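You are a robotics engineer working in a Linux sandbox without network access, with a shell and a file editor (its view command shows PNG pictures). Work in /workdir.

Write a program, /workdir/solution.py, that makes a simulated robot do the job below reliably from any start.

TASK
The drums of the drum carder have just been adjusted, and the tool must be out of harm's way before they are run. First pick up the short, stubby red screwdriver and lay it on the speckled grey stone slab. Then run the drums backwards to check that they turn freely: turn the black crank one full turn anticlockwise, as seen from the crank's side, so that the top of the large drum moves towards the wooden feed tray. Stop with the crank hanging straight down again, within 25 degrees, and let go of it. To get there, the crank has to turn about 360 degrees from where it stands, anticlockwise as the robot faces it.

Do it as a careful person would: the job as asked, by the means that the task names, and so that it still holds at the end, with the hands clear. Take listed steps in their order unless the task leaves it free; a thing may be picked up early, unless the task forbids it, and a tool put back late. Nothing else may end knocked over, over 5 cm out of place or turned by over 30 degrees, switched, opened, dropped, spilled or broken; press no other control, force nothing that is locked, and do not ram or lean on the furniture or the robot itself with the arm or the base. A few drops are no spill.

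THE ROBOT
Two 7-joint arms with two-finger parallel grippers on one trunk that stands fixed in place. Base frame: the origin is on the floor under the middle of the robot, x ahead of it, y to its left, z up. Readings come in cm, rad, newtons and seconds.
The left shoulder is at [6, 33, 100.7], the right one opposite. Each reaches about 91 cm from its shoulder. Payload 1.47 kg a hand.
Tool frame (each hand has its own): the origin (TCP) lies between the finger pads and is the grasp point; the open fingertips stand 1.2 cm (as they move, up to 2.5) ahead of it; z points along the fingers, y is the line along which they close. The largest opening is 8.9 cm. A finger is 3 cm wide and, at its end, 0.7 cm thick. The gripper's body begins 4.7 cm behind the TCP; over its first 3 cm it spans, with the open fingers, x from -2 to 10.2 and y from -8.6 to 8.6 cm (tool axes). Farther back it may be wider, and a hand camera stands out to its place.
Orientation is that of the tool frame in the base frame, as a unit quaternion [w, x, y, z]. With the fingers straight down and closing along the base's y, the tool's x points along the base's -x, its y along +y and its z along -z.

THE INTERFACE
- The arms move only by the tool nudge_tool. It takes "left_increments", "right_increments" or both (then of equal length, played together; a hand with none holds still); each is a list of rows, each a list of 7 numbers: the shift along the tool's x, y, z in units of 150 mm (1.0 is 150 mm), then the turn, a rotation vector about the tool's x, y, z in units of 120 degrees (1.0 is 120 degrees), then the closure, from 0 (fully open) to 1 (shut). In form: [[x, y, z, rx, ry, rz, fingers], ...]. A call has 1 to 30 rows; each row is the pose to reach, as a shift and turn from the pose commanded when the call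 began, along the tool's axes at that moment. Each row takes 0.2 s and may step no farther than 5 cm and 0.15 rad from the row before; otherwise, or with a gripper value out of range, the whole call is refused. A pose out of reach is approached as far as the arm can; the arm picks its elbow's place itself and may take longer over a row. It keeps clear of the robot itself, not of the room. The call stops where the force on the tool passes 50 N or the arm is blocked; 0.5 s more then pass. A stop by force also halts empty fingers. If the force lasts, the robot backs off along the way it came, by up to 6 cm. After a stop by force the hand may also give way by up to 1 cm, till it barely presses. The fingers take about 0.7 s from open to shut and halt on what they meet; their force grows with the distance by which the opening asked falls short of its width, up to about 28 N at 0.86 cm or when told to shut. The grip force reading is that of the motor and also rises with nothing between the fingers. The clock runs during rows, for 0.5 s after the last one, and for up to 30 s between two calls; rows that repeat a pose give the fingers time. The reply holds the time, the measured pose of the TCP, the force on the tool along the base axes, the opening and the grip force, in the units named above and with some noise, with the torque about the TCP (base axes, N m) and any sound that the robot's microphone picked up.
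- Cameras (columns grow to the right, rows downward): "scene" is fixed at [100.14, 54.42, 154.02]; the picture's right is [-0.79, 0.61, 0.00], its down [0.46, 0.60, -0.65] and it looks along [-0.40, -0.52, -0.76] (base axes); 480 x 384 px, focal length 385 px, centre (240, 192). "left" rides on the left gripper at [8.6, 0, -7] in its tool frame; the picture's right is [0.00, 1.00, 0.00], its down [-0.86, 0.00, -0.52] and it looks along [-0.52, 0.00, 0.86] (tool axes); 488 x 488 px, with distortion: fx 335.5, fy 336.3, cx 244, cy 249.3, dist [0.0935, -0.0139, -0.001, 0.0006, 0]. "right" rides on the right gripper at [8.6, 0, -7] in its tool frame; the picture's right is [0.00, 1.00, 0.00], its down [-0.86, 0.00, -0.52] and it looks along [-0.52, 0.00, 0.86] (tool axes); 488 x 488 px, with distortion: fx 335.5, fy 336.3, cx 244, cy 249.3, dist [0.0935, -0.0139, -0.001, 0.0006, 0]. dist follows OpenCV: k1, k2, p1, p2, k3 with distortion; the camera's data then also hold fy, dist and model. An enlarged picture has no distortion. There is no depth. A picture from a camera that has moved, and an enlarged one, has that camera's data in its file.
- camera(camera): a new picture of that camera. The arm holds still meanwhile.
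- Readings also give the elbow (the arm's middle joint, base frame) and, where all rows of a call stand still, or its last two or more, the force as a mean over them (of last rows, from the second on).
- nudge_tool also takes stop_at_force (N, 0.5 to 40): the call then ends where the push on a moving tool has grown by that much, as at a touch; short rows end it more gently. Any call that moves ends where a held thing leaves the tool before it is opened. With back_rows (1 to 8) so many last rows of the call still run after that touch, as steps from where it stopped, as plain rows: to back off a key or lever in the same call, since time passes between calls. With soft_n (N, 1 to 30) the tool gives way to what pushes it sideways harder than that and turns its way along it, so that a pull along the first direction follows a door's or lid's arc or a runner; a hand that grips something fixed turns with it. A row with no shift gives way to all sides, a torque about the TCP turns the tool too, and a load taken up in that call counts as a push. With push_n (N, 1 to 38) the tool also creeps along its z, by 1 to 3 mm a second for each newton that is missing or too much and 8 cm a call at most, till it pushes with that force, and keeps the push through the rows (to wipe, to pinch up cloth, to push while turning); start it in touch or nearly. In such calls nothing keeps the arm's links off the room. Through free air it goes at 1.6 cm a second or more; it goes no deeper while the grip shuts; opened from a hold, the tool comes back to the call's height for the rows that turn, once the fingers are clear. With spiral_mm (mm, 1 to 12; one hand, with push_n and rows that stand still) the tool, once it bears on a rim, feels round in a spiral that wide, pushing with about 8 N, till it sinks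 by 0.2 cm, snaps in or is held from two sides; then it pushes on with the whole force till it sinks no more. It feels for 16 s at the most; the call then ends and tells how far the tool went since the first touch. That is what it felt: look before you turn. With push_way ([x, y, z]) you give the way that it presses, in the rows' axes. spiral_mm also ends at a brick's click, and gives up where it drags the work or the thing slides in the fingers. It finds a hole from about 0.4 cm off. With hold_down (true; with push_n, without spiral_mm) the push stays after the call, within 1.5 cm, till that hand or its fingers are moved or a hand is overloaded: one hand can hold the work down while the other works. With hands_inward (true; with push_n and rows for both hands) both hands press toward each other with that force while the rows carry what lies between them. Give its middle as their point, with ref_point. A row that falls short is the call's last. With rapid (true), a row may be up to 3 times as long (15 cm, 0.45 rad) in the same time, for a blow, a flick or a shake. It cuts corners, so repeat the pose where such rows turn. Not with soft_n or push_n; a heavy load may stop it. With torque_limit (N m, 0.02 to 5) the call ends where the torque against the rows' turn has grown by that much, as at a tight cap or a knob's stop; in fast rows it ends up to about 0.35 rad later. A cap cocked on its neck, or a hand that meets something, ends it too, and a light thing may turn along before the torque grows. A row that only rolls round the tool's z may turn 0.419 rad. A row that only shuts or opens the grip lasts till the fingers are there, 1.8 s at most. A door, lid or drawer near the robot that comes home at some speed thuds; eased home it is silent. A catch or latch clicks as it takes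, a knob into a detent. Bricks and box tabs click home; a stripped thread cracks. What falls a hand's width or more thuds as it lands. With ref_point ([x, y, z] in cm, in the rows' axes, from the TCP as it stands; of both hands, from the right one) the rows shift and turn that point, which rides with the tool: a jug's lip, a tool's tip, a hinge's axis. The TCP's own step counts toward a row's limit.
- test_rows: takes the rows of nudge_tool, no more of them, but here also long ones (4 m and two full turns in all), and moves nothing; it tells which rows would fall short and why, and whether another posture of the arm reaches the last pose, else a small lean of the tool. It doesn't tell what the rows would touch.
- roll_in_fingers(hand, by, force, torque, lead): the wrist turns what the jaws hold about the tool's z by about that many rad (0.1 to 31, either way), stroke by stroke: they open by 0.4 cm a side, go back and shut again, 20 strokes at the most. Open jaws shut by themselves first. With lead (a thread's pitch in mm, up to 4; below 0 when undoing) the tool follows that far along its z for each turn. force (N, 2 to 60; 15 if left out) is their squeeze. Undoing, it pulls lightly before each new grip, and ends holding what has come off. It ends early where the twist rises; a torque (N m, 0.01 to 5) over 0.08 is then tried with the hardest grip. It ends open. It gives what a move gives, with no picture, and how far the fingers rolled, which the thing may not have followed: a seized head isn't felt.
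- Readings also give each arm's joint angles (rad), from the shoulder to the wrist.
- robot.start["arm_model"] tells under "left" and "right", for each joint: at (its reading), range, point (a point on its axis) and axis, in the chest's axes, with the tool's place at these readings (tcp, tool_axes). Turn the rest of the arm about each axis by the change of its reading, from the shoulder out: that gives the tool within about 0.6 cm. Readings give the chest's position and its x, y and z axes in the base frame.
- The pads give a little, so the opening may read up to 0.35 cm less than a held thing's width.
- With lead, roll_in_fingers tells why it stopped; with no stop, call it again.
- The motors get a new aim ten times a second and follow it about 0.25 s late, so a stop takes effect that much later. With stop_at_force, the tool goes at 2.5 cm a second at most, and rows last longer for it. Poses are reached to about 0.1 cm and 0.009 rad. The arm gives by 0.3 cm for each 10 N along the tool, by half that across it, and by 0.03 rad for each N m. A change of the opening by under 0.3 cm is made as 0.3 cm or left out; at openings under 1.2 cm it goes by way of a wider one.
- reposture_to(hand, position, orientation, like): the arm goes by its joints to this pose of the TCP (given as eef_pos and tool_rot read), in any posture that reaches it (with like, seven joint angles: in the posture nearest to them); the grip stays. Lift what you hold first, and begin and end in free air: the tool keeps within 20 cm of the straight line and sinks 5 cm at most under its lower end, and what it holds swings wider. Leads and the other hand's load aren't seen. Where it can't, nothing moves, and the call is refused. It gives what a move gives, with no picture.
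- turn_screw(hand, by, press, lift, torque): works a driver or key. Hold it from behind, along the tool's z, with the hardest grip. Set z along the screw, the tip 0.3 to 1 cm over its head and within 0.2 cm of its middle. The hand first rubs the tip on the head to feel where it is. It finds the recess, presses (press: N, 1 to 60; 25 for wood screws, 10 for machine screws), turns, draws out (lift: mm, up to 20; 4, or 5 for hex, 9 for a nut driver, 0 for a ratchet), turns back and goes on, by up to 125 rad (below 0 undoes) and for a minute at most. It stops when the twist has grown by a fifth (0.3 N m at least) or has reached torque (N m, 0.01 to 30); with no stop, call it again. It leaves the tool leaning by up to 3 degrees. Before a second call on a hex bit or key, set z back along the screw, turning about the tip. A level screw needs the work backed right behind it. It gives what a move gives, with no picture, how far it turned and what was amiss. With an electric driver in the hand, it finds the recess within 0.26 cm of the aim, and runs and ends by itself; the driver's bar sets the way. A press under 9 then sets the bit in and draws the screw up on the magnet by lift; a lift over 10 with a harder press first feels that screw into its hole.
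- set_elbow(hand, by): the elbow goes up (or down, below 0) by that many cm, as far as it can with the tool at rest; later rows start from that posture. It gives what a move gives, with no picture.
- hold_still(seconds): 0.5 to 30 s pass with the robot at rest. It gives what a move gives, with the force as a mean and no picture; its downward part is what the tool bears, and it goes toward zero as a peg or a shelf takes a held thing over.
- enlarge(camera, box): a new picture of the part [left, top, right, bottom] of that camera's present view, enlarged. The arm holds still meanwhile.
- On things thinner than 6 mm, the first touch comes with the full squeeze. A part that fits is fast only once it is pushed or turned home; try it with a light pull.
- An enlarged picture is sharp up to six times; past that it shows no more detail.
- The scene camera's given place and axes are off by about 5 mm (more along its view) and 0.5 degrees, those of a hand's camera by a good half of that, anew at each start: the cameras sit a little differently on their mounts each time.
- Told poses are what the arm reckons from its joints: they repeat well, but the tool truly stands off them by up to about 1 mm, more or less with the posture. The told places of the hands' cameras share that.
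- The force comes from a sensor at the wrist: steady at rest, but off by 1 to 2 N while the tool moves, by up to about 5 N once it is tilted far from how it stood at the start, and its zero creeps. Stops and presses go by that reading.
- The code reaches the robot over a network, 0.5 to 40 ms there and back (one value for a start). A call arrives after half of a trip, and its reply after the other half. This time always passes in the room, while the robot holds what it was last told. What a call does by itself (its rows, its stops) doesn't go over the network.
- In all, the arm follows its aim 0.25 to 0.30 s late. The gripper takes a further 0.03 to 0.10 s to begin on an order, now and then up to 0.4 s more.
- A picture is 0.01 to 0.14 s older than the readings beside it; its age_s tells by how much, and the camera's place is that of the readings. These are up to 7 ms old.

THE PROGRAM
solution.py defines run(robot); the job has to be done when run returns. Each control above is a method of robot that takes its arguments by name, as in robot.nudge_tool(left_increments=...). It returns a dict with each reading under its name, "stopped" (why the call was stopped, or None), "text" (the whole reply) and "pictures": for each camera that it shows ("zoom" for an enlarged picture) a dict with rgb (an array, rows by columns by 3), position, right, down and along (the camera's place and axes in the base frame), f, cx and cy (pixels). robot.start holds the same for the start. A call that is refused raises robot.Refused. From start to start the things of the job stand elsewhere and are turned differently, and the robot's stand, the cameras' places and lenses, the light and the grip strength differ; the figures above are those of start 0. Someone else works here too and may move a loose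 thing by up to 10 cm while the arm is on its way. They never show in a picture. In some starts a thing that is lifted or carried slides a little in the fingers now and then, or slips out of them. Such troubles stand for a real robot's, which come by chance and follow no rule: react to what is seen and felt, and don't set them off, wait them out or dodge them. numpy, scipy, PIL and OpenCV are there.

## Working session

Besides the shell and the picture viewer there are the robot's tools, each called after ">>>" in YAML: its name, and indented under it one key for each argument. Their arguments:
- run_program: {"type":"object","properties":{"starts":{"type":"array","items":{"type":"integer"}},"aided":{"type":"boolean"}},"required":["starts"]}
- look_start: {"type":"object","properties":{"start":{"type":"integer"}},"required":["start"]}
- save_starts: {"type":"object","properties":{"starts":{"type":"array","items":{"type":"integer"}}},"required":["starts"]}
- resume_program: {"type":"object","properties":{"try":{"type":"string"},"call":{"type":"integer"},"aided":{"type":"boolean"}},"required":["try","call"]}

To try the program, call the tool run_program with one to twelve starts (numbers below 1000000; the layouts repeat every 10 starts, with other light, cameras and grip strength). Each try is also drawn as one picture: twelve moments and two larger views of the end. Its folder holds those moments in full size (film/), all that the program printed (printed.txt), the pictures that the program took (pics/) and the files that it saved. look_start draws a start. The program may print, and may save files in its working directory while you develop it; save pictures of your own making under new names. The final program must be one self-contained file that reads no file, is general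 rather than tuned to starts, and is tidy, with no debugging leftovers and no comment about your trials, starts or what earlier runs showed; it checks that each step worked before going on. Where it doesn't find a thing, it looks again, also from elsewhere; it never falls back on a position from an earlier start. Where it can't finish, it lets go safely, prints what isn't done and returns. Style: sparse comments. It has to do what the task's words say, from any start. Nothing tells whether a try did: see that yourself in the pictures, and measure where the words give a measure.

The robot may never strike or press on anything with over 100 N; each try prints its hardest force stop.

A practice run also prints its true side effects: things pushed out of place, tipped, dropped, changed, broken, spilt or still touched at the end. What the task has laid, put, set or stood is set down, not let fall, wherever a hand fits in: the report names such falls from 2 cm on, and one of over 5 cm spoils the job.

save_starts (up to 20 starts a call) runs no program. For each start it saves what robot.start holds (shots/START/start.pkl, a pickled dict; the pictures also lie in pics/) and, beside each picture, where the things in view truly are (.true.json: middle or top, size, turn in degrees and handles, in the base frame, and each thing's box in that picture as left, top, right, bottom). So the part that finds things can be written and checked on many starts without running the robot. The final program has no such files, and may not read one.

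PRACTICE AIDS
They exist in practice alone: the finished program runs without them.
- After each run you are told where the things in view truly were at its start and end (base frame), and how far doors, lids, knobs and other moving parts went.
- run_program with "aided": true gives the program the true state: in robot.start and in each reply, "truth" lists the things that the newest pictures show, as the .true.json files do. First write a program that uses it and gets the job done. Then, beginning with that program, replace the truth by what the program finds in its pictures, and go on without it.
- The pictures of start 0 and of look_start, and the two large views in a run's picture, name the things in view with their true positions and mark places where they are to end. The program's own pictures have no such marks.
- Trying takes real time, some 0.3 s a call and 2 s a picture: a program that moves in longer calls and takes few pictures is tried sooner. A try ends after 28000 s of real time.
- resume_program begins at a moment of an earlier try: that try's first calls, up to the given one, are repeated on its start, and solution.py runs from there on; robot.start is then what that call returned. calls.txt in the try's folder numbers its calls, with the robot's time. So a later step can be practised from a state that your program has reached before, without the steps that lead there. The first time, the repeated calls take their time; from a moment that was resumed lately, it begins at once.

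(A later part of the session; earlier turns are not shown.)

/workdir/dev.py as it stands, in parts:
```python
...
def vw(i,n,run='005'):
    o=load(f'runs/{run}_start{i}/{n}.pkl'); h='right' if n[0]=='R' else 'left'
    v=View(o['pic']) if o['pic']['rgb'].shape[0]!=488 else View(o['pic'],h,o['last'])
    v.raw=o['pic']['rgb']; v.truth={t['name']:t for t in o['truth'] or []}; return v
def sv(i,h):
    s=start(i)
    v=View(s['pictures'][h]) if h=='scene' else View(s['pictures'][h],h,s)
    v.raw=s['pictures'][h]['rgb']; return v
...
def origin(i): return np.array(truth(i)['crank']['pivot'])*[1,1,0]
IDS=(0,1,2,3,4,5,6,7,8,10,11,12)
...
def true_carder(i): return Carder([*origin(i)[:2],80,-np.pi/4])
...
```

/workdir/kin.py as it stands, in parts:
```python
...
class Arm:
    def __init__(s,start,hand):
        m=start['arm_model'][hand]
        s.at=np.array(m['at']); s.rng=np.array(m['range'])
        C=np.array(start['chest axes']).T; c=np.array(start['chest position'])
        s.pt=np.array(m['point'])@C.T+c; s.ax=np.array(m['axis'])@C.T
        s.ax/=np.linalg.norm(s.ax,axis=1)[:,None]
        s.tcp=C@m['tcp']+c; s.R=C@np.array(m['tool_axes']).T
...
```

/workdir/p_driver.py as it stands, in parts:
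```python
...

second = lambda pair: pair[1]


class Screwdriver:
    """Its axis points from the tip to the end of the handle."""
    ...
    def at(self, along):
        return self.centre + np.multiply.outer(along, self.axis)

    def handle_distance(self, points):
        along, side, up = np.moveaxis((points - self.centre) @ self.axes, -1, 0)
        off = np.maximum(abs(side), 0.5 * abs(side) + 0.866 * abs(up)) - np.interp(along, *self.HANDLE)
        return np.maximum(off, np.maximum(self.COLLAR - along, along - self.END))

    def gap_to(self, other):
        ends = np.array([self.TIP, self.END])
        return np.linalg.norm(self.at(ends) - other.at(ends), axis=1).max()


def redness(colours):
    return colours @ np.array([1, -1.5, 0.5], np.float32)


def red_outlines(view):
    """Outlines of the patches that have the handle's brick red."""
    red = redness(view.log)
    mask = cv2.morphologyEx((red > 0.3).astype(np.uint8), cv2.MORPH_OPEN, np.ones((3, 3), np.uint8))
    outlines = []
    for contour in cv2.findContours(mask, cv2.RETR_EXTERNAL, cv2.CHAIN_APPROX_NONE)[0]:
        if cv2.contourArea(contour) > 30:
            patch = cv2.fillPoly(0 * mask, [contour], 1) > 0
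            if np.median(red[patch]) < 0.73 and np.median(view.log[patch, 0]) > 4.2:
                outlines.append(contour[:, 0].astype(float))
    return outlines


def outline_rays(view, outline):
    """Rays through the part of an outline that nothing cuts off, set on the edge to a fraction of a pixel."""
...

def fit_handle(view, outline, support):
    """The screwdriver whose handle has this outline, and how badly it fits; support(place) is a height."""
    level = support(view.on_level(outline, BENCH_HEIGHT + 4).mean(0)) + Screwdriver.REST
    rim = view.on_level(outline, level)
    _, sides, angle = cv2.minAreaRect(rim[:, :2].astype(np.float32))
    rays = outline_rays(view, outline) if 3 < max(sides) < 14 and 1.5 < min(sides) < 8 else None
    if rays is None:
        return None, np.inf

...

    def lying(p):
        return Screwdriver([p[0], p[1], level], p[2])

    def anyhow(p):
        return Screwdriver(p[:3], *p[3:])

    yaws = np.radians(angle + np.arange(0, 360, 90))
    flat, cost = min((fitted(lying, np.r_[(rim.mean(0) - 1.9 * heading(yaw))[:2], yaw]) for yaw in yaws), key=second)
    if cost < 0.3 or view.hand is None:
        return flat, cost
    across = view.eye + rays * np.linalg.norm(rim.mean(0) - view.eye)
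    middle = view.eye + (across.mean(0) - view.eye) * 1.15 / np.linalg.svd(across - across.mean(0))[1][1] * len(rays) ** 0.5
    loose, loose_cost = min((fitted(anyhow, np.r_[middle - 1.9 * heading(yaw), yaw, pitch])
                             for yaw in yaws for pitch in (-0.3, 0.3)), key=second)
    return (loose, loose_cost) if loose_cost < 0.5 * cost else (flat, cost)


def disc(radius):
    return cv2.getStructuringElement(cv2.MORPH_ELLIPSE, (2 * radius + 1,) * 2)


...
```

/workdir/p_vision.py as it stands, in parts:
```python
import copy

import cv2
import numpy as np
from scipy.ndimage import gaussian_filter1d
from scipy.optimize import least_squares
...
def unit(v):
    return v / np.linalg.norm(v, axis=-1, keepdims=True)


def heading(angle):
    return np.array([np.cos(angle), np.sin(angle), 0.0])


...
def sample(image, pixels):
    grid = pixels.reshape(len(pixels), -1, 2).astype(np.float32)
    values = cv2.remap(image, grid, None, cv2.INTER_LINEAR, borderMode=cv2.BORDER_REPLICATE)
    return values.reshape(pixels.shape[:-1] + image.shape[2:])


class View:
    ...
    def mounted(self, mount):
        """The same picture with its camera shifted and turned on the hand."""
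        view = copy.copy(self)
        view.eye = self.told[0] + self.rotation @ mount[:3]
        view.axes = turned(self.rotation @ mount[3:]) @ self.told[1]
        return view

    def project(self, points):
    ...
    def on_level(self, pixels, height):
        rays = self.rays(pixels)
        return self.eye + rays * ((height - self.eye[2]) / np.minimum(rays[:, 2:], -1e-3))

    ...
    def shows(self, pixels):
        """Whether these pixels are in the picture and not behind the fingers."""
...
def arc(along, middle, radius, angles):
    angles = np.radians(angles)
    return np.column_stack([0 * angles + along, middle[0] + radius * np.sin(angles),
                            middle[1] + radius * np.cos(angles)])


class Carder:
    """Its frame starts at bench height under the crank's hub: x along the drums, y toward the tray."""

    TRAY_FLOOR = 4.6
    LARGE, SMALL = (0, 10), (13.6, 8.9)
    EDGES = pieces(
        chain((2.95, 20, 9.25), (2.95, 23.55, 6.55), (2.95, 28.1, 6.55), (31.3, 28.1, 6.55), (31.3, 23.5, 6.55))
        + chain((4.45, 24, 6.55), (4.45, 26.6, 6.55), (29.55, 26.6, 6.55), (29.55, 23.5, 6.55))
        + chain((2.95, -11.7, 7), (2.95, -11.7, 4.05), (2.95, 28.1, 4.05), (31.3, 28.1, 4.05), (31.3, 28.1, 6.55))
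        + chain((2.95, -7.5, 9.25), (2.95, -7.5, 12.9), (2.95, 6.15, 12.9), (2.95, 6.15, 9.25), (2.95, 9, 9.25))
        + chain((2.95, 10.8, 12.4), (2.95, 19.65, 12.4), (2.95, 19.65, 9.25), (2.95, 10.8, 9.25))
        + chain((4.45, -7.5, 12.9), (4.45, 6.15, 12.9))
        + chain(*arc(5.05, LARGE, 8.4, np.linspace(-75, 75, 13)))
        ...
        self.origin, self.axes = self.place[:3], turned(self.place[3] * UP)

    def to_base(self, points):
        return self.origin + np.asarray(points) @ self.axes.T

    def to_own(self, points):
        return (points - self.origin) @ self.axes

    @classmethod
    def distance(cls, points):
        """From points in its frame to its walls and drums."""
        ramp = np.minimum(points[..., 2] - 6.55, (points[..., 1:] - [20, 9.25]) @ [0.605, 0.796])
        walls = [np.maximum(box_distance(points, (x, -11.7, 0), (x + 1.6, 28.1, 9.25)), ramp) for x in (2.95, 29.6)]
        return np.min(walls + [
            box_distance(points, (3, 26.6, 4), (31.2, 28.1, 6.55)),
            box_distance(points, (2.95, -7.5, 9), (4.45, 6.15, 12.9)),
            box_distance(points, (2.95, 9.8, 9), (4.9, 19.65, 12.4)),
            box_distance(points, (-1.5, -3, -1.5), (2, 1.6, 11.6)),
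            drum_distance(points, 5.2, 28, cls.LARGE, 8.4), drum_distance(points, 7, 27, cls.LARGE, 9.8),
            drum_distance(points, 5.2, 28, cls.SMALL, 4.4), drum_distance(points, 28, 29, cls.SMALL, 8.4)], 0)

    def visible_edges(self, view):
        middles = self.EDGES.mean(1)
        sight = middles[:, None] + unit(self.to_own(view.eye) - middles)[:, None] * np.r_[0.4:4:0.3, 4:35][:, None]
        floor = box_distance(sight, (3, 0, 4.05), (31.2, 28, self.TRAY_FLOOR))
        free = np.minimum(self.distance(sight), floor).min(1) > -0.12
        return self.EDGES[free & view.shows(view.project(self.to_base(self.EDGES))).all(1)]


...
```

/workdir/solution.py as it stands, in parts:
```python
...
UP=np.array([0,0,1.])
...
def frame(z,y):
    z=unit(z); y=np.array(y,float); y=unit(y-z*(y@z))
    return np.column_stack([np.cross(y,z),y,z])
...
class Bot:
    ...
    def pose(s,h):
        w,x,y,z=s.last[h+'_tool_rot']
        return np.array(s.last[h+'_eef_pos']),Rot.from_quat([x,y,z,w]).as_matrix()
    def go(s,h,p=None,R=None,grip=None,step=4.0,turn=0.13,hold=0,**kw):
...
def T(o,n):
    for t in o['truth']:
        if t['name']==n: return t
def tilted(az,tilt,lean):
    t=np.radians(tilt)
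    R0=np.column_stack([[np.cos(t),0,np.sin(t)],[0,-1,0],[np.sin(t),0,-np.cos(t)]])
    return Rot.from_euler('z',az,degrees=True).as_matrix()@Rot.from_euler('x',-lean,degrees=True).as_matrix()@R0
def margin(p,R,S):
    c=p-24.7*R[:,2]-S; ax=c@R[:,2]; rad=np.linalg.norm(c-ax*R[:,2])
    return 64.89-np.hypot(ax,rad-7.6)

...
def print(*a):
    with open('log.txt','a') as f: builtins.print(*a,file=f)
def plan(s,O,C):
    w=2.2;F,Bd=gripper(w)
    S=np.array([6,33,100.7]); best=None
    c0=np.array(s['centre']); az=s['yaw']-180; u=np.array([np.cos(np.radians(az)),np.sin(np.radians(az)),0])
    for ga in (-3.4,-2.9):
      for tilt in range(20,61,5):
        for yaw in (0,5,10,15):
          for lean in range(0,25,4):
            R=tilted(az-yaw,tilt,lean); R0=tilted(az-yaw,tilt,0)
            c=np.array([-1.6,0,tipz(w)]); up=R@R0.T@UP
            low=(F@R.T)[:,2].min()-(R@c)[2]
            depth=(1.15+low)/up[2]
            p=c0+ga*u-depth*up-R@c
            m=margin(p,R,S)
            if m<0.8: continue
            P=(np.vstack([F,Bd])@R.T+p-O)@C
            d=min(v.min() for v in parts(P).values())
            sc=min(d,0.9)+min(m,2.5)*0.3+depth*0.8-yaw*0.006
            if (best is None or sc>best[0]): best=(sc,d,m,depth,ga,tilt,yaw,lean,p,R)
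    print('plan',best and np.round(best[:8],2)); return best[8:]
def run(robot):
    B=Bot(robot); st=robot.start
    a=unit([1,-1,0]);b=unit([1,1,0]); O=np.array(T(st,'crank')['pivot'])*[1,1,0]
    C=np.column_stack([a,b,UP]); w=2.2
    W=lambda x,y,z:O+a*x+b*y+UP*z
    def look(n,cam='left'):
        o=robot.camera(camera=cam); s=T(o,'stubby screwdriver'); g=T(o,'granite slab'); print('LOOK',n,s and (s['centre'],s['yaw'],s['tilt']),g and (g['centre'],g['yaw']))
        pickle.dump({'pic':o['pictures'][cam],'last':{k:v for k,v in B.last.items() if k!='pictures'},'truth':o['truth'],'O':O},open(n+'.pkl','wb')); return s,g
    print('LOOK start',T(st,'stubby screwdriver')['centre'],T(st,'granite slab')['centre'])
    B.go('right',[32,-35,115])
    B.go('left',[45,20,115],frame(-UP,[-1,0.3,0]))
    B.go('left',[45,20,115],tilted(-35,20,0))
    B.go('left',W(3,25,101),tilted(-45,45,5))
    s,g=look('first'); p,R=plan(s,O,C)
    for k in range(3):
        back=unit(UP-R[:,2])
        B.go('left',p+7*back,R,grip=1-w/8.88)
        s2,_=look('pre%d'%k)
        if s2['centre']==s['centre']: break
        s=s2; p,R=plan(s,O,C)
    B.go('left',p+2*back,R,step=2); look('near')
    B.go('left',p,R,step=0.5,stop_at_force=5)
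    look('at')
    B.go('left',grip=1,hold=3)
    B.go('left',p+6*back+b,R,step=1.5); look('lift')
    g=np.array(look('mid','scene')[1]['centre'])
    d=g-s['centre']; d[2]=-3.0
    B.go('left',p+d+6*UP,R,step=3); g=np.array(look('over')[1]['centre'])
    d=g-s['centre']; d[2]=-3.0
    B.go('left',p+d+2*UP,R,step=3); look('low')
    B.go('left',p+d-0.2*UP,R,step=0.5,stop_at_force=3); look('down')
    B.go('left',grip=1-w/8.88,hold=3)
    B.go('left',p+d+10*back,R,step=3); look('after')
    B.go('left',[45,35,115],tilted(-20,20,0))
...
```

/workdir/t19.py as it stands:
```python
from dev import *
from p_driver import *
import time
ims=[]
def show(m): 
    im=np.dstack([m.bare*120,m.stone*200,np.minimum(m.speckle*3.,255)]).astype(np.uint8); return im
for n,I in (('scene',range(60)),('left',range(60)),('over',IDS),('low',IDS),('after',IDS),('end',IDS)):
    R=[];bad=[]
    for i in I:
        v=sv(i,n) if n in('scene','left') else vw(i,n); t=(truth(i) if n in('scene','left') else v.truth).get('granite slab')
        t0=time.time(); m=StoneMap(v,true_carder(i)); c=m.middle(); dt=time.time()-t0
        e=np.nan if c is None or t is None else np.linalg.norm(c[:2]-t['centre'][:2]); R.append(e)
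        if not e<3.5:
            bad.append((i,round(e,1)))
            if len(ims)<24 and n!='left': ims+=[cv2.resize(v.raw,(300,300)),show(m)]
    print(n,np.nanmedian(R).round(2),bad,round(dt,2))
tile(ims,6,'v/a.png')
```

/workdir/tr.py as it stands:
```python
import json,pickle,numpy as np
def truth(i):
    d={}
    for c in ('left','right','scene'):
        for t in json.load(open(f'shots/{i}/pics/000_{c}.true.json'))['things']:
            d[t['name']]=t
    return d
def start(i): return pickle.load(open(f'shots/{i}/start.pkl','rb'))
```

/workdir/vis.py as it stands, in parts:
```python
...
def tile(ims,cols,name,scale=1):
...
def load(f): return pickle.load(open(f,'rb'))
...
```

```bash
cd /workdir && python - <<'E'
s=open('p_driver.py').read()
a=s.index('def disc(radius)')
s=s[:a]+'''def morphed(mask, operation, radius):
    kernel = cv2.getStructuringElement(cv2.MORPH_ELLIPSE, (2 * radius + 1,) * 2)
    return cv2.morphologyEx(mask.astype(np.uint8), operation, kernel) > 0


class StoneMap:
    """What one view shows of the slab, drawn from above."""

    CELL, CORNER, THICKNESS = 0.4, np.array([15.0, -50.0]), 1.6

    def __init__(self, view, carder):
        self.top = carder.origin[2] + self.THICKNESS
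        cells = np.stack(np.meshgrid(np.arange(240), np.arange(300)), -1)
        self.places = np.dstack([self.CORNER + self.CELL * cells, np.full(cells.shape[:2], self.top)])
        pixels = view.project(self.places)
        colours = sample(view.log, pixels)
        light = colours.mean(-1)
        known = view.shows(pixels) & ((self.places - view.eye) @ view.axes[:, 2] > 3) & (redness(colours) < 0.25)
        known = morphed(known, cv2.MORPH_ERODE, 1)
        grain = np.minimum(abs(light - cv2.medianBlur(light, 5)) * 1000, 255)
        self.speckle = cv2.medianBlur(grain.astype(np.uint8), 9)
        stone = known & (abs(colours[..., 0] - colours[..., 2]) < 0.33) & (abs(colours[..., 1] - light) < 0.1)
        stone &= (cv2.medianBlur(light, 5) > 4.35) & (self.speckle > 20)
        sight = view.eye - self.places[stone]
        sight = self.places[stone] + sight / sight[:, 2:] * np.arange(3, 19, 3)[:, None, None]
        stone[stone] = carder.distance(carder.to_own(sight)).min(0) > 1
        stone = morphed(morphed(stone, cv2.MORPH_CLOSE, 2), cv2.MORPH_OPEN, 2)
        self.stone = stone | (~known & morphed(stone, cv2.MORPH_CLOSE, 14))
        self.bare = morphed(known & ~stone, cv2.MORPH_OPEN, 3)

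    def middle(self):
        """The middle of the slab's top, or None."""
        count, labels = cv2.connectedComponents(morphed(self.stone, cv2.MORPH_OPEN, 4).astype(np.uint8))
        patches = [labels == label for label in range(1, count)]
        for patch in sorted(patches, key=np.sum, reverse=True):
            hull = cv2.convexHull(cv2.findNonZero(patch.astype(np.uint8)))
            moments = cv2.moments(hull)
            area = moments["m00"]
            if 150 < area * self.CELL ** 2 < 560 and patch.sum() > 0.65 * area and np.median(self.speckle[patch]) > 32:
                return np.r_[self.CORNER + self.CELL * np.array([moments["m10"], moments["m01"]]) / area, self.top]
        return None

    def carries(self, driver, margin):
        """Whether there is stone all round the screwdriver, as far as this view shows."""
        body = driver.at(np.linspace(driver.TIP + 1, driver.END, 6))
        near = np.linalg.norm(self.places[..., None, :2] - body[:, :2], axis=-1).min(-1) < margin
        return self.stone[near].mean() > 0.4 and not self.bare[near].any()
'''
s=s.replace('''    mask = cv2.morphologyEx((red > 0.3).astype(np.uint8), cv2.MORPH_OPEN, np.ones((3, 3), np.uint8))
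''','''    mask = morphed(red > 0.3, cv2.MORPH_OPEN, 1).astype(np.uint8)
''')
open('p_driver.py','w').write(s)
s=open('t19.py').read()
s=s.replace("        if not e<3.5:","        if n in('low','after','over') and t: print(int(m.carries(Screwdriver(t['centre'],-0.9),4)),end='')\n        if not e<3.5:").replace("len(ims)<24 and n!='left'","len(ims)<12 and (not e<7)")
open('t19.py','w').write(s)
E
python t19.py
```

```text
scene 1.08 [] 0.06
left 1.18 [(1, np.float64(3.5)), (4, np.float64(6.1)), (10, np.float64(3.8)), (14, np.float64(5.8)), (21, np.float64(6.2)), (24, np.float64(4.4)), (31, np.float64(6.0)), (43, nan), (44, np.float64(4.1)), (51, np.float64(7.1))] 0.02
111011111111over 1.64 [(3, nan)] 0.02
111111111111low 1.65 [] 0.02
111111111111after 0.73 [] 0.02
end 1.11 [] 0.05
```

View /workdir/v/a.png

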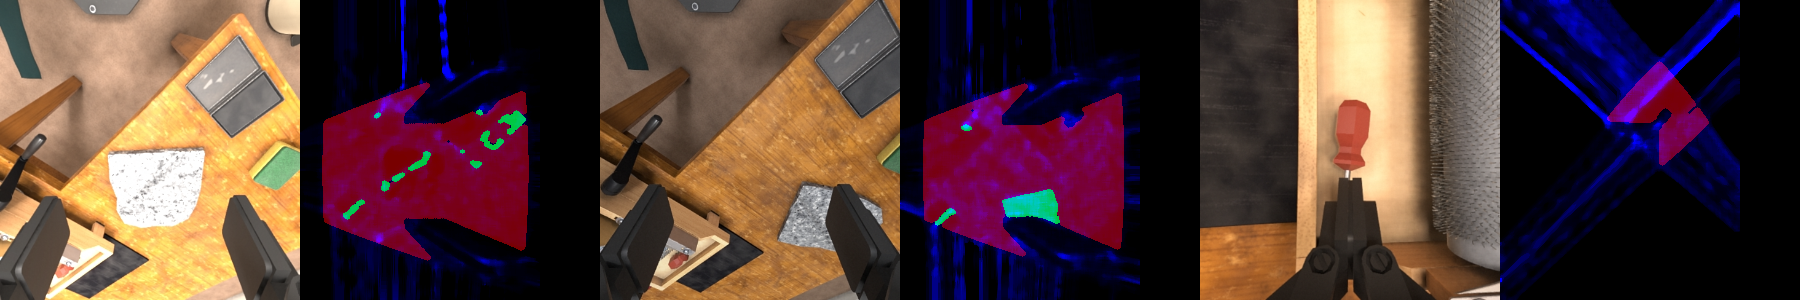

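```bash
cd /workdir && cat > t21.py <<'E'
from dev import *
for h in ('scene','left','right'):
    m=np.array([np.median(sv(i,h).raw) for i in range(60)]); o=np.argsort(m); print(h,[(int(i),int(m[i])) for i in np.r_[o[:4],o[30],o[-5:]]])
    if h=='left': L=o
    if h=='right': Rr=o
for i in IDS: print(i,[int(np.median(v.raw)) for v in [sv(i,'left')]+[vw(i,n) for n in ('first','pre0','at','over','after')]],[int(np.median(v.raw)) for v in (sv(i,'right'),vw(i,'R1'),vw(i,'R2'))])
tile([sv(i,'left').raw for i in np.r_[L[:2],L[-2:]]]+[sv(i,'right').raw for i in np.r_[Rr[:2],Rr[-2:]]],4,'v/a.png',0.7)
E
python t21.py
```

```text
scene [(45, 66), (10, 94), (50, 95), (30, 97), (46, 113), (48, 142), (35, 143), (19, 144), (52, 144), (39, 145)]
left [(44, 62), (36, 66), (38, 69), (41, 70), (47, 85), (22, 105), (42, 106), (57, 106), (35, 112), (43, 146)]
right [(12, 67), (40, 70), (37, 74), (25, 80), (22, 96), (52, 117), (3, 119), (42, 124), (13, 129), (16, 133)]
0 [84, 77, 74, 73, 134, 115] [93, 114, 85]
1 [85, 79, 87, 82, 121, 122] [87, 95, 76]
2 [79, 82, 92, 79, 135, 131] [83, 96, 74]
3 [86, 84, 80, 69, 82, 129] [119, 117, 87]
4 [84, 91, 86, 64, 130, 138] [94, 107, 91]
5 [79, 73, 65, 63, 110, 94] [89, 91, 71]
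6 [78, 75, 90, 81, 131, 98] [91, 108, 66]
7 [75, 75, 97, 92, 121, 121] [95, 100, 76]
8 [88, 101, 104, 91, 143, 138] [100, 106, 79]
10 [78, 81, 76, 85, 124, 121] [81, 85, 60]
11 [94, 93, 100, 105, 148, 135] [97, 105, 84]
12 [82, 97, 106, 91, 148, 138] [67, 73, 61]
```

View /workdir/v/a.png

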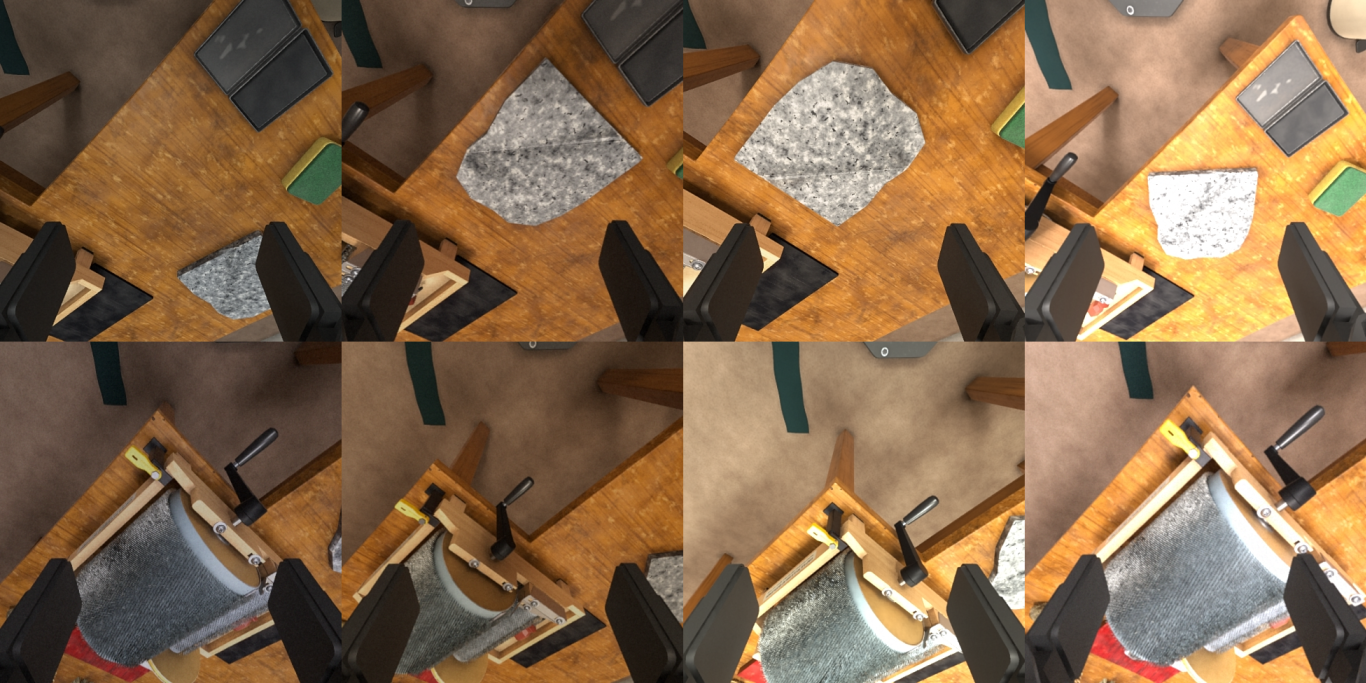

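```bash
cd /workdir && cp solution.py aided_exp.py && python - <<'E'
s=open('aided_exp.py').read()
s=s[:s.index('def plan(')]+'''
def run(robot):
    B=Bot(robot); st=robot.start
    print(st['arm_model']['left']['range'],st['arm_model']['right']['range'])
    B.go('right',[32,-35,115])
    B.go('left',[45,20,115],frame(-UP,[-1,0.3,0]))
    B.go('left',[45,20,115],tilted(-35,20,0))
    S=np.array([6,33,100.7])
    def test(p,R):
        p0,R0=B.pose('left'); d=R0.T@(p-p0); w=Rot.from_matrix(R0.T@R).as_rotvec()
        return robot.test_rows(left_increments=[[float(v) for v in np.r_[d*k/15,w*k/np.radians(120),0]] for k in (0.5,1)])
    o=test(np.array([60,10,90.]),tilted(-45,30,0)); print({k:v for k,v in o.items()})
    o=test(np.array([99,-20,90.]),tilted(-45,30,0)); print({k:v for k,v in o.items()})
    for tilt,lean in ((20,0),(50,10),(65,25)):
        R=tilted(-45,tilt,lean)
        for m in (1.5,0.7,0,-0.7,-1.5):
            x=60.
            while margin(np.array([x,-8,86]),R,S)>m: x+=0.05
            print(tilt,lean,m,round(x,1),test(np.array([x,-8,86]),R)['text'][:230])
    for tilt,lean in ((0,0),(35,0),(55,12),(65,25)):
        for p in ([42,12,83],[47,22,83],[45,35,83]):
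            for az in (-90,-45,0):
                print(tilt,lean,p,az,test(np.array(p,float),tilted(az,tilt,lean))['text'][:150])
    for az in (60,100,130,-100,-140,-170):
        print(az,test(np.array([60,20,84.]),tilted(az,10,0))['text'][:200])
'''
open('solution.py','w').write(s)
E
```

```text
(no output)
```

>>> run_program:
  starts: [9]
  aided: true

```text
start 9: the program ran to its end; ended at 9 s after 62 calls; force stops 0; side effects: none; picture: runs/008_start9/film.png
truly, at the start (base frame, cm): stubby screwdriver middle [83.8, -6.3, 85.9], turned 135.0 degrees; granite slab middle [80.4, 30.9, 80.8], turned -20.0 degrees; crank middle [55.8, -12.2, 87.0], turned to 0.0 degrees (shut 0.0, open 360.0); crank side rear block screw middle [57.3, -16.5, 93.2], turned to -0.0 degrees (shut 0.0, open 360.0); yellow hold-down lever middle [50.2, -26.2, 88.8], turned to 0.0 degrees (shut 0.0, open 90.0); hold-down jaw middle [52.1, -24.1, 87.9], slid to -0.01 (shut -0.1, open 0.2); crank side bearing block middle [58.6, -15.2, 91.1], slid to -0.08 (shut -0.2, open 0.4); crank side front block screw middle [62.5, -11.3, 93.2], turned to -0.0 degrees (shut 0.0, open 360.0); ink pad middle [39.6, 30.4, 80.8], turned 135.0 degrees; crank grip middle [51.1, -9.3, 79.8], turned to 0.0 degrees (shut 0.0, open 360.0); rear cap screw middle [67.1, -6.7, 92.9], turned to -0.0 degrees (shut 0.0, open 360.0); fibre guard middle [68.4, -7.9, 92.9], slid to 0.0 (shut 0.0, open 0.8); fibre guard screw middle [68.4, -8.0, 92.8], turned to -0.0 degrees (shut 0.0, open 360.0); large drum middle [68.2, -23.9, 90.0], turned to 0.0 degrees (shut 0.0, open 360.0); front cap screw middle [71.8, -1.9, 92.9], turned to -0.0 degrees (shut 0.0, open 360.0)
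truly, at the end (base frame, cm): stubby screwdriver middle [83.8, -6.3, 85.9], turned 135.0 degrees; granite slab middle [80.4, 30.9, 80.8], turned -20.0 degrees; crank middle [55.8, -12.2, 87.0], turned to 0.0 degrees (shut 0.0, open 360.0); yellow hold-down lever middle [50.2, -26.2, 88.8], turned to 0.0 degrees (shut 0.0, open 90.0); hold-down jaw middle [52.1, -24.1, 87.9], slid to -0.01 (shut -0.1, open 0.2); ink pad middle [39.6, 30.4, 80.8], turned 135.0 degrees; crank side bearing block middle [58.6, -15.2, 91.1], slid to -0.08 (shut -0.2, open 0.4); front cap screw middle [71.8, -1.9, 92.9], turned to -0.0 degrees (shut 0.0, open 360.0); sponge middle [55.2, 42.4, 81.6]; fibre guard middle [68.4, -7.9, 92.9], slid to 0.0 (shut 0.0, open 0.8)
truly, parts that move: crank turns from 0 (shut) to 360 (open) degrees: 0 at the start, 0 to 0 on the way, 0 at the end; crank side rear block screw turns from 0 (shut) to 360 (open) degrees: -0 at the start, -0 to -0 on the way, -0 at the end; yellow hold-down lever turns from 0 (shut) to 90 (open) degrees: 0 at the start, 0 to 0 on the way, 0 at the end; hold-down jaw slides from -1 (shut) to 2 (open) mm: -0.1 at the start, -0.1 to -0.1 on the way, -0.1 at the end; crank side bearing block slides from -2 (shut) to 4 (open) mm: -0.8 at the start, -0.8 to -0.8 on the way, -0.8 at the end; crank side front block screw turns from 0 (shut) to 360 (open) degrees: -0 at the start, -0 to -0 on the way, -0 at the end; crank grip turns from 0 (shut) to 360 (open) degrees: 0 at the start, 0 to 0 on the way, 0 at the end; rear cap screw turns from 0 (shut) to 360 (open) degrees: -0 at the start, -0 to -0 on the way, -0 at the end
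```

```bash
cd /workdir && cut -c1-420 runs/008_start9/log.txt | awk '{k=$0} {print}' | sed 's/All rows are within reach/OK/' | head -70
```

```text
[[-3.05433, 3.05433], [-2.02458, 2.05949], [-3.05433, 3.05433], [-0.05236, 3.15905], [-3.05433, 3.05433], [-1.65806, 3.10669], [-3.05433, 3.05433]] [[-3.05433, 3.05433], [-2.02458, 2.05949], [-3.05433, 3.05433], [-0.05236, 3.15905], [-3.05433, 3.05433], [-1.65806, 3.10669], [-3.05433, 3.05433]]
go right [ 32. -35. 115.] err 0.1 0.0 None [0.902, -0.853, -0.489, 2.07, -0.377, 1.845, -2.683] 8.87 [-0.2, -0.2, 0.0] 2.3
go left [ 45.  20. 115.] err 0.05 0.004 None [0.649, -0.194, -0.281, 1.712, -0.054, 1.62, -1.492] 8.87 [0.0, 0.1, 0.2] 4.9
go left [ 45.  20. 115.] err 0.06 0.007 None [0.456, -0.482, -0.143, 2.082, 0.035, 1.199, -0.295] 8.87 [0.3, 0.1, -0.3] 7.5
{'stopped': None, 'text': 'every row is in reach', 'every row is in reach': '', 'truth': [{'name': 'stubby screwdriver', 'centre': [83.8, -6.3, 85.9], 'size': [9.5, 3.1, 2.7], 'yaw': 135.0, 'tilt': 0, 'foot_top_z': [84.6, 87.3]}, {'name': 'granite slab', 'centre': [80.4, 30.9, 80.8], 'size': [23.2, 21.1, 1.6], 'yaw': -20.0, 'tilt': 0, 'foot_top_z': [80.0, 81.6]}, {'name': 'crank', 'centre': [55.8, -12.2, 87.0], 'hand
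{'stopped': None, 'text': 'left hand would fall short: row 2 (row 2: the arm is stretched; short by 29.7 cm and 0.105 rad; no clear posture reaches the last pose from here)', 'left hand would fall short': 'row 2 (row 2: the arm is stretched; short by 29.7 cm and 0.105 rad; no clear posture reaches the last pose from here)', 'truth': [{'name': 'stubby screwdriver', 'centre': [83.8, -6.3, 85.9], 'size': [9.5, 3.1, 2.7]
20 0 1.5 72.9 every row is in reach
20 0 0.7 73.8 every row is in reach
20 0 0 74.6 every row is in reach
20 0 -0.7 75.4 left hand would fall short: row 2 (row 2: the arm is stretched; short by 0.9 cm and 0.0 rad; no clear posture reaches the last pose from here; it does with the tool turned by [-0.017, -0.506, 0.122] rad about the base axes)
20 0 -1.5 76.4 left hand would fall short: row 2 (row 2: the arm is stretched; short by 1.9 cm and 0.0 rad; no clear posture reaches the last pose from here; it does with the tool turned by [-0.017, -0.506, 0.122] rad about the base axes)
50 10 1.5 81.4 every row is in reach
50 10 0.7 82.3 every row is in reach
50 10 0 83.1 every row is in reach
50 10 -0.7 83.8 left hand would fall short: row 2 (row 2: the arm is stretched; short by 1.0 cm and 0.017 rad; no clear posture reaches the last pose from here)
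50 10 -1.5 84.7 left hand would fall short: row 2 (row 2: the arm is stretched; short by 2.1 cm and 0.017 rad; no clear posture reaches the last pose from here)
65 25 1.5 82.9 every row is in reach
65 25 0.7 83.7 every row is in reach
65 25 0 84.5 every row is in reach
65 25 -0.7 85.3 left hand would fall short: row 2 (row 2: the arm is stretched; short by 1.2 cm and 0.017 rad; no clear posture reaches the last pose from here)
65 25 -1.5 86.1 left hand would fall short: row 2 (row 2: the arm is stretched; short by 2.1 cm and 0.035 rad; no clear posture reaches the last pose from here)
0 0 [42, 12, 83] -90 every row is in reach
0 0 [42, 12, 83] -45 every row is in reach
0 0 [42, 12, 83] 0 every row is in reach
0 0 [47, 22, 83] -90 every row is in reach
0 0 [47, 22, 83] -45 every row is in reach
0 0 [47, 22, 83] 0 every row is in reach
0 0 [45, 35, 83] -90 every row is in reach
0 0 [45, 35, 83] -45 every row is in reach
0 0 [45, 35, 83] 0 every row is in reach
35 0 [42, 12, 83] -90 every row is in reach
35 0 [42, 12, 83] -45 every row is in reach
35 0 [42, 12, 83] 0 every row is in reach
35 0 [47, 22, 83] -90 every row is in reach
35 0 [47, 22, 83] -45 every row is in reach
35 0 [47, 22, 83] 0 every row is in reach
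35 0 [45, 35, 83] -90 every row is in reach
35 0 [45, 35, 83] -45 every row is in reach
35 0 [45, 35, 83] 0 every row is in reach
55 12 [42, 12, 83] -90 every row is in reach
55 12 [42, 12, 83] -45 every row is in reach
55 12 [42, 12, 83] 0 every row is in reach
55 12 [47, 22, 83] -90 every row is in reach
55 12 [47, 22, 83] -45 every row is in reach
55 12 [47, 22, 83] 0 every row is in reach
55 12 [45, 35, 83] -90 every row is in reach
55 12 [45, 35, 83] -45 every row is in reach
55 12 [45, 35, 83] 0 every row is in reach
65 25 [42, 12, 83] -90 every row is in reach
65 25 [42, 12, 83] -45 every row is in reach
65 25 [42, 12, 83] 0 every row is in reach
65 25 [47, 22, 83] -90 every row is in reach
65 25 [47, 22, 83] -45 every row is in reach
65 25 [47, 22, 83] 0 every row is in reach
65 25 [45, 35, 83] -90 every row is in reach
65 25 [45, 35, 83] -45 every row is in reach
65 25 [45, 35, 83] 0 every row is in reach
60 every row is in reach
100 every row is in reach
130 every row is in reach
-100 every row is in reach
-140 every row is in reach
-170 every row is in reach
```

```bash
cd /workdir && python - <<'E'
import pickle,numpy as np
s=pickle.load(open('shots/3/start.pkl','rb')); print(s['arm_model']['left']['point'],s['arm_model']['right']['point'][:2],s['chest position'],s['chest axes'])
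print({tuple(pickle.load(open(f'shots/{i}/start.pkl','rb'))['chest position']) for i in range(60)})
s=open('p_driver.py').read()
s=s.replace("second = lambda pair: pair[1]\n\n\n","").replace("key=second","key=itemgetter(1)")
a=s.index('def fit_handle'); b=s.index('def morphed')
s=s[:a]+'''def fit_handle(view, outline, ground):
    """The screwdriver whose handle has this outline, and how badly it fits."""
    level = ground.height(view.on_level(outline, ground.bench + 4).mean(0)) + Screwdriver.REST
    level = ground.height(view.on_level(outline, level).mean(0)) + Screwdriver.REST
    rim = view.on_level(outline, level)
    _, sides, angle = cv2.minAreaRect(rim[:, :2].astype(np.float32))
    rays = outline_rays(view, outline) if 3 < max(sides) < 14 and 1.5 < min(sides) < 8 else None
    if rays is None:
        return None, np.inf
    slack = max(1.0, np.ptp(outline, axis=0).max() / 80)

    def fitted(build, guess):
        def misses(change):
            driver = build(guess + change)
            depths = (rays @ (driver.at(1.7) - view.eye))[:, None] + np.linspace(-3.6, 3.6, 49)
            gaps = driver.handle_distance(view.eye + depths[..., None] * rays[:, None]).min(1)
            return gaps / depths[:, 24] * view.focal[0] / slack

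        fit = least_squares(misses, 0 * guess, loss="cauchy", max_nfev=30, ftol=1e-3)
        return build(guess + fit.x), fit.cost / len(rays)

    yaws = np.radians(angle + np.arange(0, 360, 90))
    flat, cost = min((fitted(lambda p: Screwdriver([p[0], p[1], level], p[2]),
                             np.r_[(rim.mean(0) - 1.9 * heading(yaw))[:2], yaw]) for yaw in yaws), key=itemgetter(1))
    if cost < 0.3:
        return flat, cost
    half_width = np.sqrt(np.linalg.eigvalsh(np.cov(rays.T))[1])
    middle = view.eye + unit(rays.mean(0)) * 1.15 / half_width
    loose, loose_cost = min((fitted(lambda p: Screwdriver(p[:3], *p[3:]), np.r_[middle - 1.9 * heading(yaw), yaw, pitch])
                             for yaw in yaws for pitch in (-0.3, 0.3)), key=itemgetter(1))
    propped = loose.gap_to(flat) > 1.2 and -1 < loose.centre[2] - ground.bench < 16 and abs(loose.pitch) < 1
    return (loose, loose_cost) if propped and loose_cost < 0.5 * cost else (flat, cost)


'''+s[b:]
s=s.replace('''class StoneMap:
    """What one view shows of the slab, drawn from above."""

    CELL, CORNER, THICKNESS = 0.4, np.array([15.0, -50.0]), 1.6

    def __init__(self, view, carder):
        self.top = carder.origin[2] + self.THICKNESS
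''','''class Ground:
    """The bench from above, with what one view shows of the slab."""

    CELL, CORNER, SLAB_THICKNESS = 0.4, np.array([15.0, -50.0]), 1.6

    def __init__(self, view, carder):
        self.carder, self.bench = carder, carder.origin[2]
        self.top = self.bench + self.SLAB_THICKNESS
''')
s=s.replace('''        self.speckle = cv2.medianBlur(grain.astype(np.uint8), 9)
''','''        if view.hand:
            grain[light > np.log(240)] = 60  # glare wipes out the speckles
        self.speckle = cv2.medianBlur(grain.astype(np.uint8), 9)
''')
s=s.replace('''        stone[stone] = carder.distance(carder.to_own(sight)).min(0) > 1
''','''        stone[stone] = (carder.clearance(sight).min(0) > 1) & ~carder.covers(sight[0])
''')
s=s.replace('''    def middle(self):''','''    def height(self, points):
        cells = np.clip(np.rint((points[..., :2] - self.CORNER) / self.CELL), 0, [239, 299]).astype(int)
        beside = np.where(self.stone[cells[..., 1], cells[..., 0]], self.top, self.bench)
        return np.where(self.carder.covers(points), self.bench + Carder.TRAY_FLOOR, beside)

    def slab_middle(self):''').replace('        """The middle of the slab\'s top, or None."""\n','')
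s=s.replace('''    def gap_to(self, other):''','''    def distance(self, points):
        """From these points to the whole screwdriver, with its corners rounded out."""
        along = np.clip((points - self.centre) @ self.axis, self.TIP, self.END)
        radius = np.interp(along, [-1.4, -0.85, -0.4, 0.3, 0.8, 1.8], [0.3, 1.5, 1.5, 1.1, 1.1, 1.55])
        return np.linalg.norm(points - self.at(along), axis=-1) - radius

    def gap_to(self, other):''')
s+='''

def find_crank(view, carder):
    """The crank's angle, anticlockwise from straight down, or None."""
    angles = np.radians(np.arange(-180, 180, 0.5))
    grip = np.stack([carder.crank_point(angles, along) for along in np.linspace(-3, -8.5, 8)], 1)
    arm = np.stack([carder.crank_point(angles, -radius / 9, radius) for radius in np.linspace(3.5, 9, 5)], 1)
    contrasts = []
    for part, half_width in ((grip, 0.95), (arm, 1.1)):
        across = unit(np.cross(part[:, -1:] - part[:, :1], part - view.eye))
        offsets = half_width * np.array([-1.45, 1.45, -0.7, 0.7])[:, None]
        pixels = view.project(part[:, :, None] + offsets * across[:, :, None])
        light = sample(view.log, pixels).mean(-1)
        contrasts.append(np.clip(light[..., :2] - light[..., 2:], -0.5, 0.5).mean(-1) * view.shows(pixels).all(-1))
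    score = gaussian_filter1d(np.hstack(contrasts).mean(1), 3, mode="wrap")
    return (angles[score.argmax()],score) if score.max() > 0.17 else (None,score)
'''
open('p_driver.py','w').write(s)
s=open('p_vision.py').read()
s=s.replace("import copy\n","import copy\nfrom functools import lru_cache\nfrom operator import itemgetter\n").replace("import gaussian_filter1d","import gaussian_filter1d, map_coordinates")
s=s.replace("    TRAY_FLOOR = 4.6\n","    TRAY_FLOOR, CRANK_RADIUS = 4.6, 10.38\n")
s=s.replace('''    def visible_edges(self, view):''','''    @classmethod
    @lru_cache
    def distance_grid(cls):
        return cls.distance(np.moveaxis(np.mgrid[-14:44:0.4, -20:42:0.4, -2:30:0.4], 0, -1).astype(np.float32))

    def clearance(self, points):
        cells = (self.to_own(points) - [-14, -20, -2]) / 0.4
        return map_coordinates(self.distance_grid(), np.moveaxis(cells, -1, 0), order=1, mode="nearest")

    def covers(self, points):
        x, y, _ = np.moveaxis(self.to_own(points), -1, 0)
        return (x > 2.95) & (x < 31.3) & (y > -11.7) & (y < 28.1)

    def crank_point(self, angle, along, radius=CRANK_RADIUS):
        return self.to_base(arc(along, self.LARGE, -radius, np.degrees(np.atleast_1d(angle))))

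    def visible_edges(self, view):''')
open('p_vision.py','w').write(s)
E
sed -i 's/StoneMap/Ground/g; s/m.middle()/m.slab_middle()/' t19.py; python t19.py
cat > t22.py <<'E'
from dev import *
from p_driver import *
import pickle
MM=pickle.load(open('v/M.pkl','rb'))
for n in ('R1','R2','s'):
  R=[]
  for i in IDS:
    v=(vw(i,n) if n!='s' else sv(i,'right')).mounted(MM[i]['right']); a,s=find_crank(v,true_carder(i)); k=s.argmax(); o=np.roll(s,-k)[40:-40].max()
    R.append((np.degrees(a) if a is not None else np.nan,s.max(),o))
  print(n,np.array(R).T)
E
python t22.py
```

```text
[[6.0, 33.0, 0.0], [6.0, 33.0, 0.0], [-1.66, 41.67, 26.92], [2.35, 38.94, 28.94], [29.88, 19.79, 39.33], [29.88, 19.79, 39.33], [36.03, 15.32, 29.64]] [[6.0, -33.0, 0.0], [6.0, -33.0, 0.0]] [-0.01, -0.0, 100.69] [[1.0, 0.0, 0.0], [0.0, 1.0, 0.0], [0.0, 0.0, 1.0]]
{(0.0, 0.01, 100.7), (0.01, 0.01, 100.72), (0.01, 0.01, 100.71), (-0.01, -0.0, 100.7), (-0.01, -0.0, 100.69), (-0.01, 0.01, 100.71), (-0.02, -0.01, 100.7), (0.0, 0.0, 100.68), (0.01, -0.0, 100.7), (0.01, -0.0, 100.69), (0.0, -0.01, 100.7), (-0.0, -0.01, 100.69), (-0.0, 0.0, 100.71), (-0.01, -0.01, 100.71), (0.03, 0.01, 100.71), (0.0, 0.02, 100.7), (0.01, -0.02, 100.69), (0.0, -0.02, 100.71), (0.02, -0.0, 100.7), (0.02, 0.0, 100.69), (0.02, 0.01, 100.71), (-0.01, 0.01, 100.7), (0.0, 0.01, 100.68), (-0.02, 0.01, 100.71), (0.0, -0.01, 100.68), (-0.0, 0.0, 100.7), (0.0, 0.0, 100.69), (-0.01, -0.01, 100.7), (-0.01, -0.0, 100.71), (0.01, -0.01, 100.7), (0.01, -0.01, 100.69), (0.01, 0.0, 100.71), (-0.0, -0.02, 100.7), (-0.0, -0.02, 100.69), (-0.0, -0.01, 100.71), (-0.01, 0.02, 100.7), (-0.0, -0.01, 100.72), (-0.02, 0.01, 100.7)}
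scene 1.08 [] 0.02
left 1.16 [(1, np.float64(3.5)), (4, np.float64(6.1)), (10, np.float64(3.8)), (14, np.float64(5.8)), (21, np.float64(6.2)), (24, np.float64(4.4)), (31, np.float64(6.0)), (44, np.float64(4.1)), (51, np.float64(7.1))] 0.01
111011111111over 1.64 [(3, nan)] 0.01
111111111111low 1.65 [] 0.01
111111111111after 0.73 [] 0.01
end 1.11 [] 0.02
R1 [[10.5  10.5  11.   11.   10.5  10.5  10.   10.5  10.5  10.5  10.5  10.5 ]
 [ 0.31  0.31  0.33  0.32  0.34  0.33  0.31  0.31  0.31  0.29  0.31  0.32]
 [ 0.15  0.16  0.15  0.16  0.15  0.16  0.16  0.15  0.16  0.15  0.16  0.16]]
R2 [[10.   10.5  10.5  11.   10.5  10.   10.   10.   10.5  10.5  10.5  10.5 ]
 [ 0.27  0.28  0.29  0.29  0.31  0.3   0.27  0.28  0.3   0.29  0.27  0.27]
 [ 0.16  0.16  0.14  0.16  0.15  0.16  0.15  0.17  0.16  0.16  0.16  0.16]]
s [[-36.     9.5   10.    10.5   10.    10.    10.5   10.5   10.    10.    10.    11.  ]
 [  0.36   0.38   0.39   0.36   0.37   0.35   0.36   0.35   0.34   0.37   0.36   0.36]
 [  0.35   0.27   0.21   0.29   0.32   0.35   0.27   0.2    0.19   0.26   0.19   0.34]]
```

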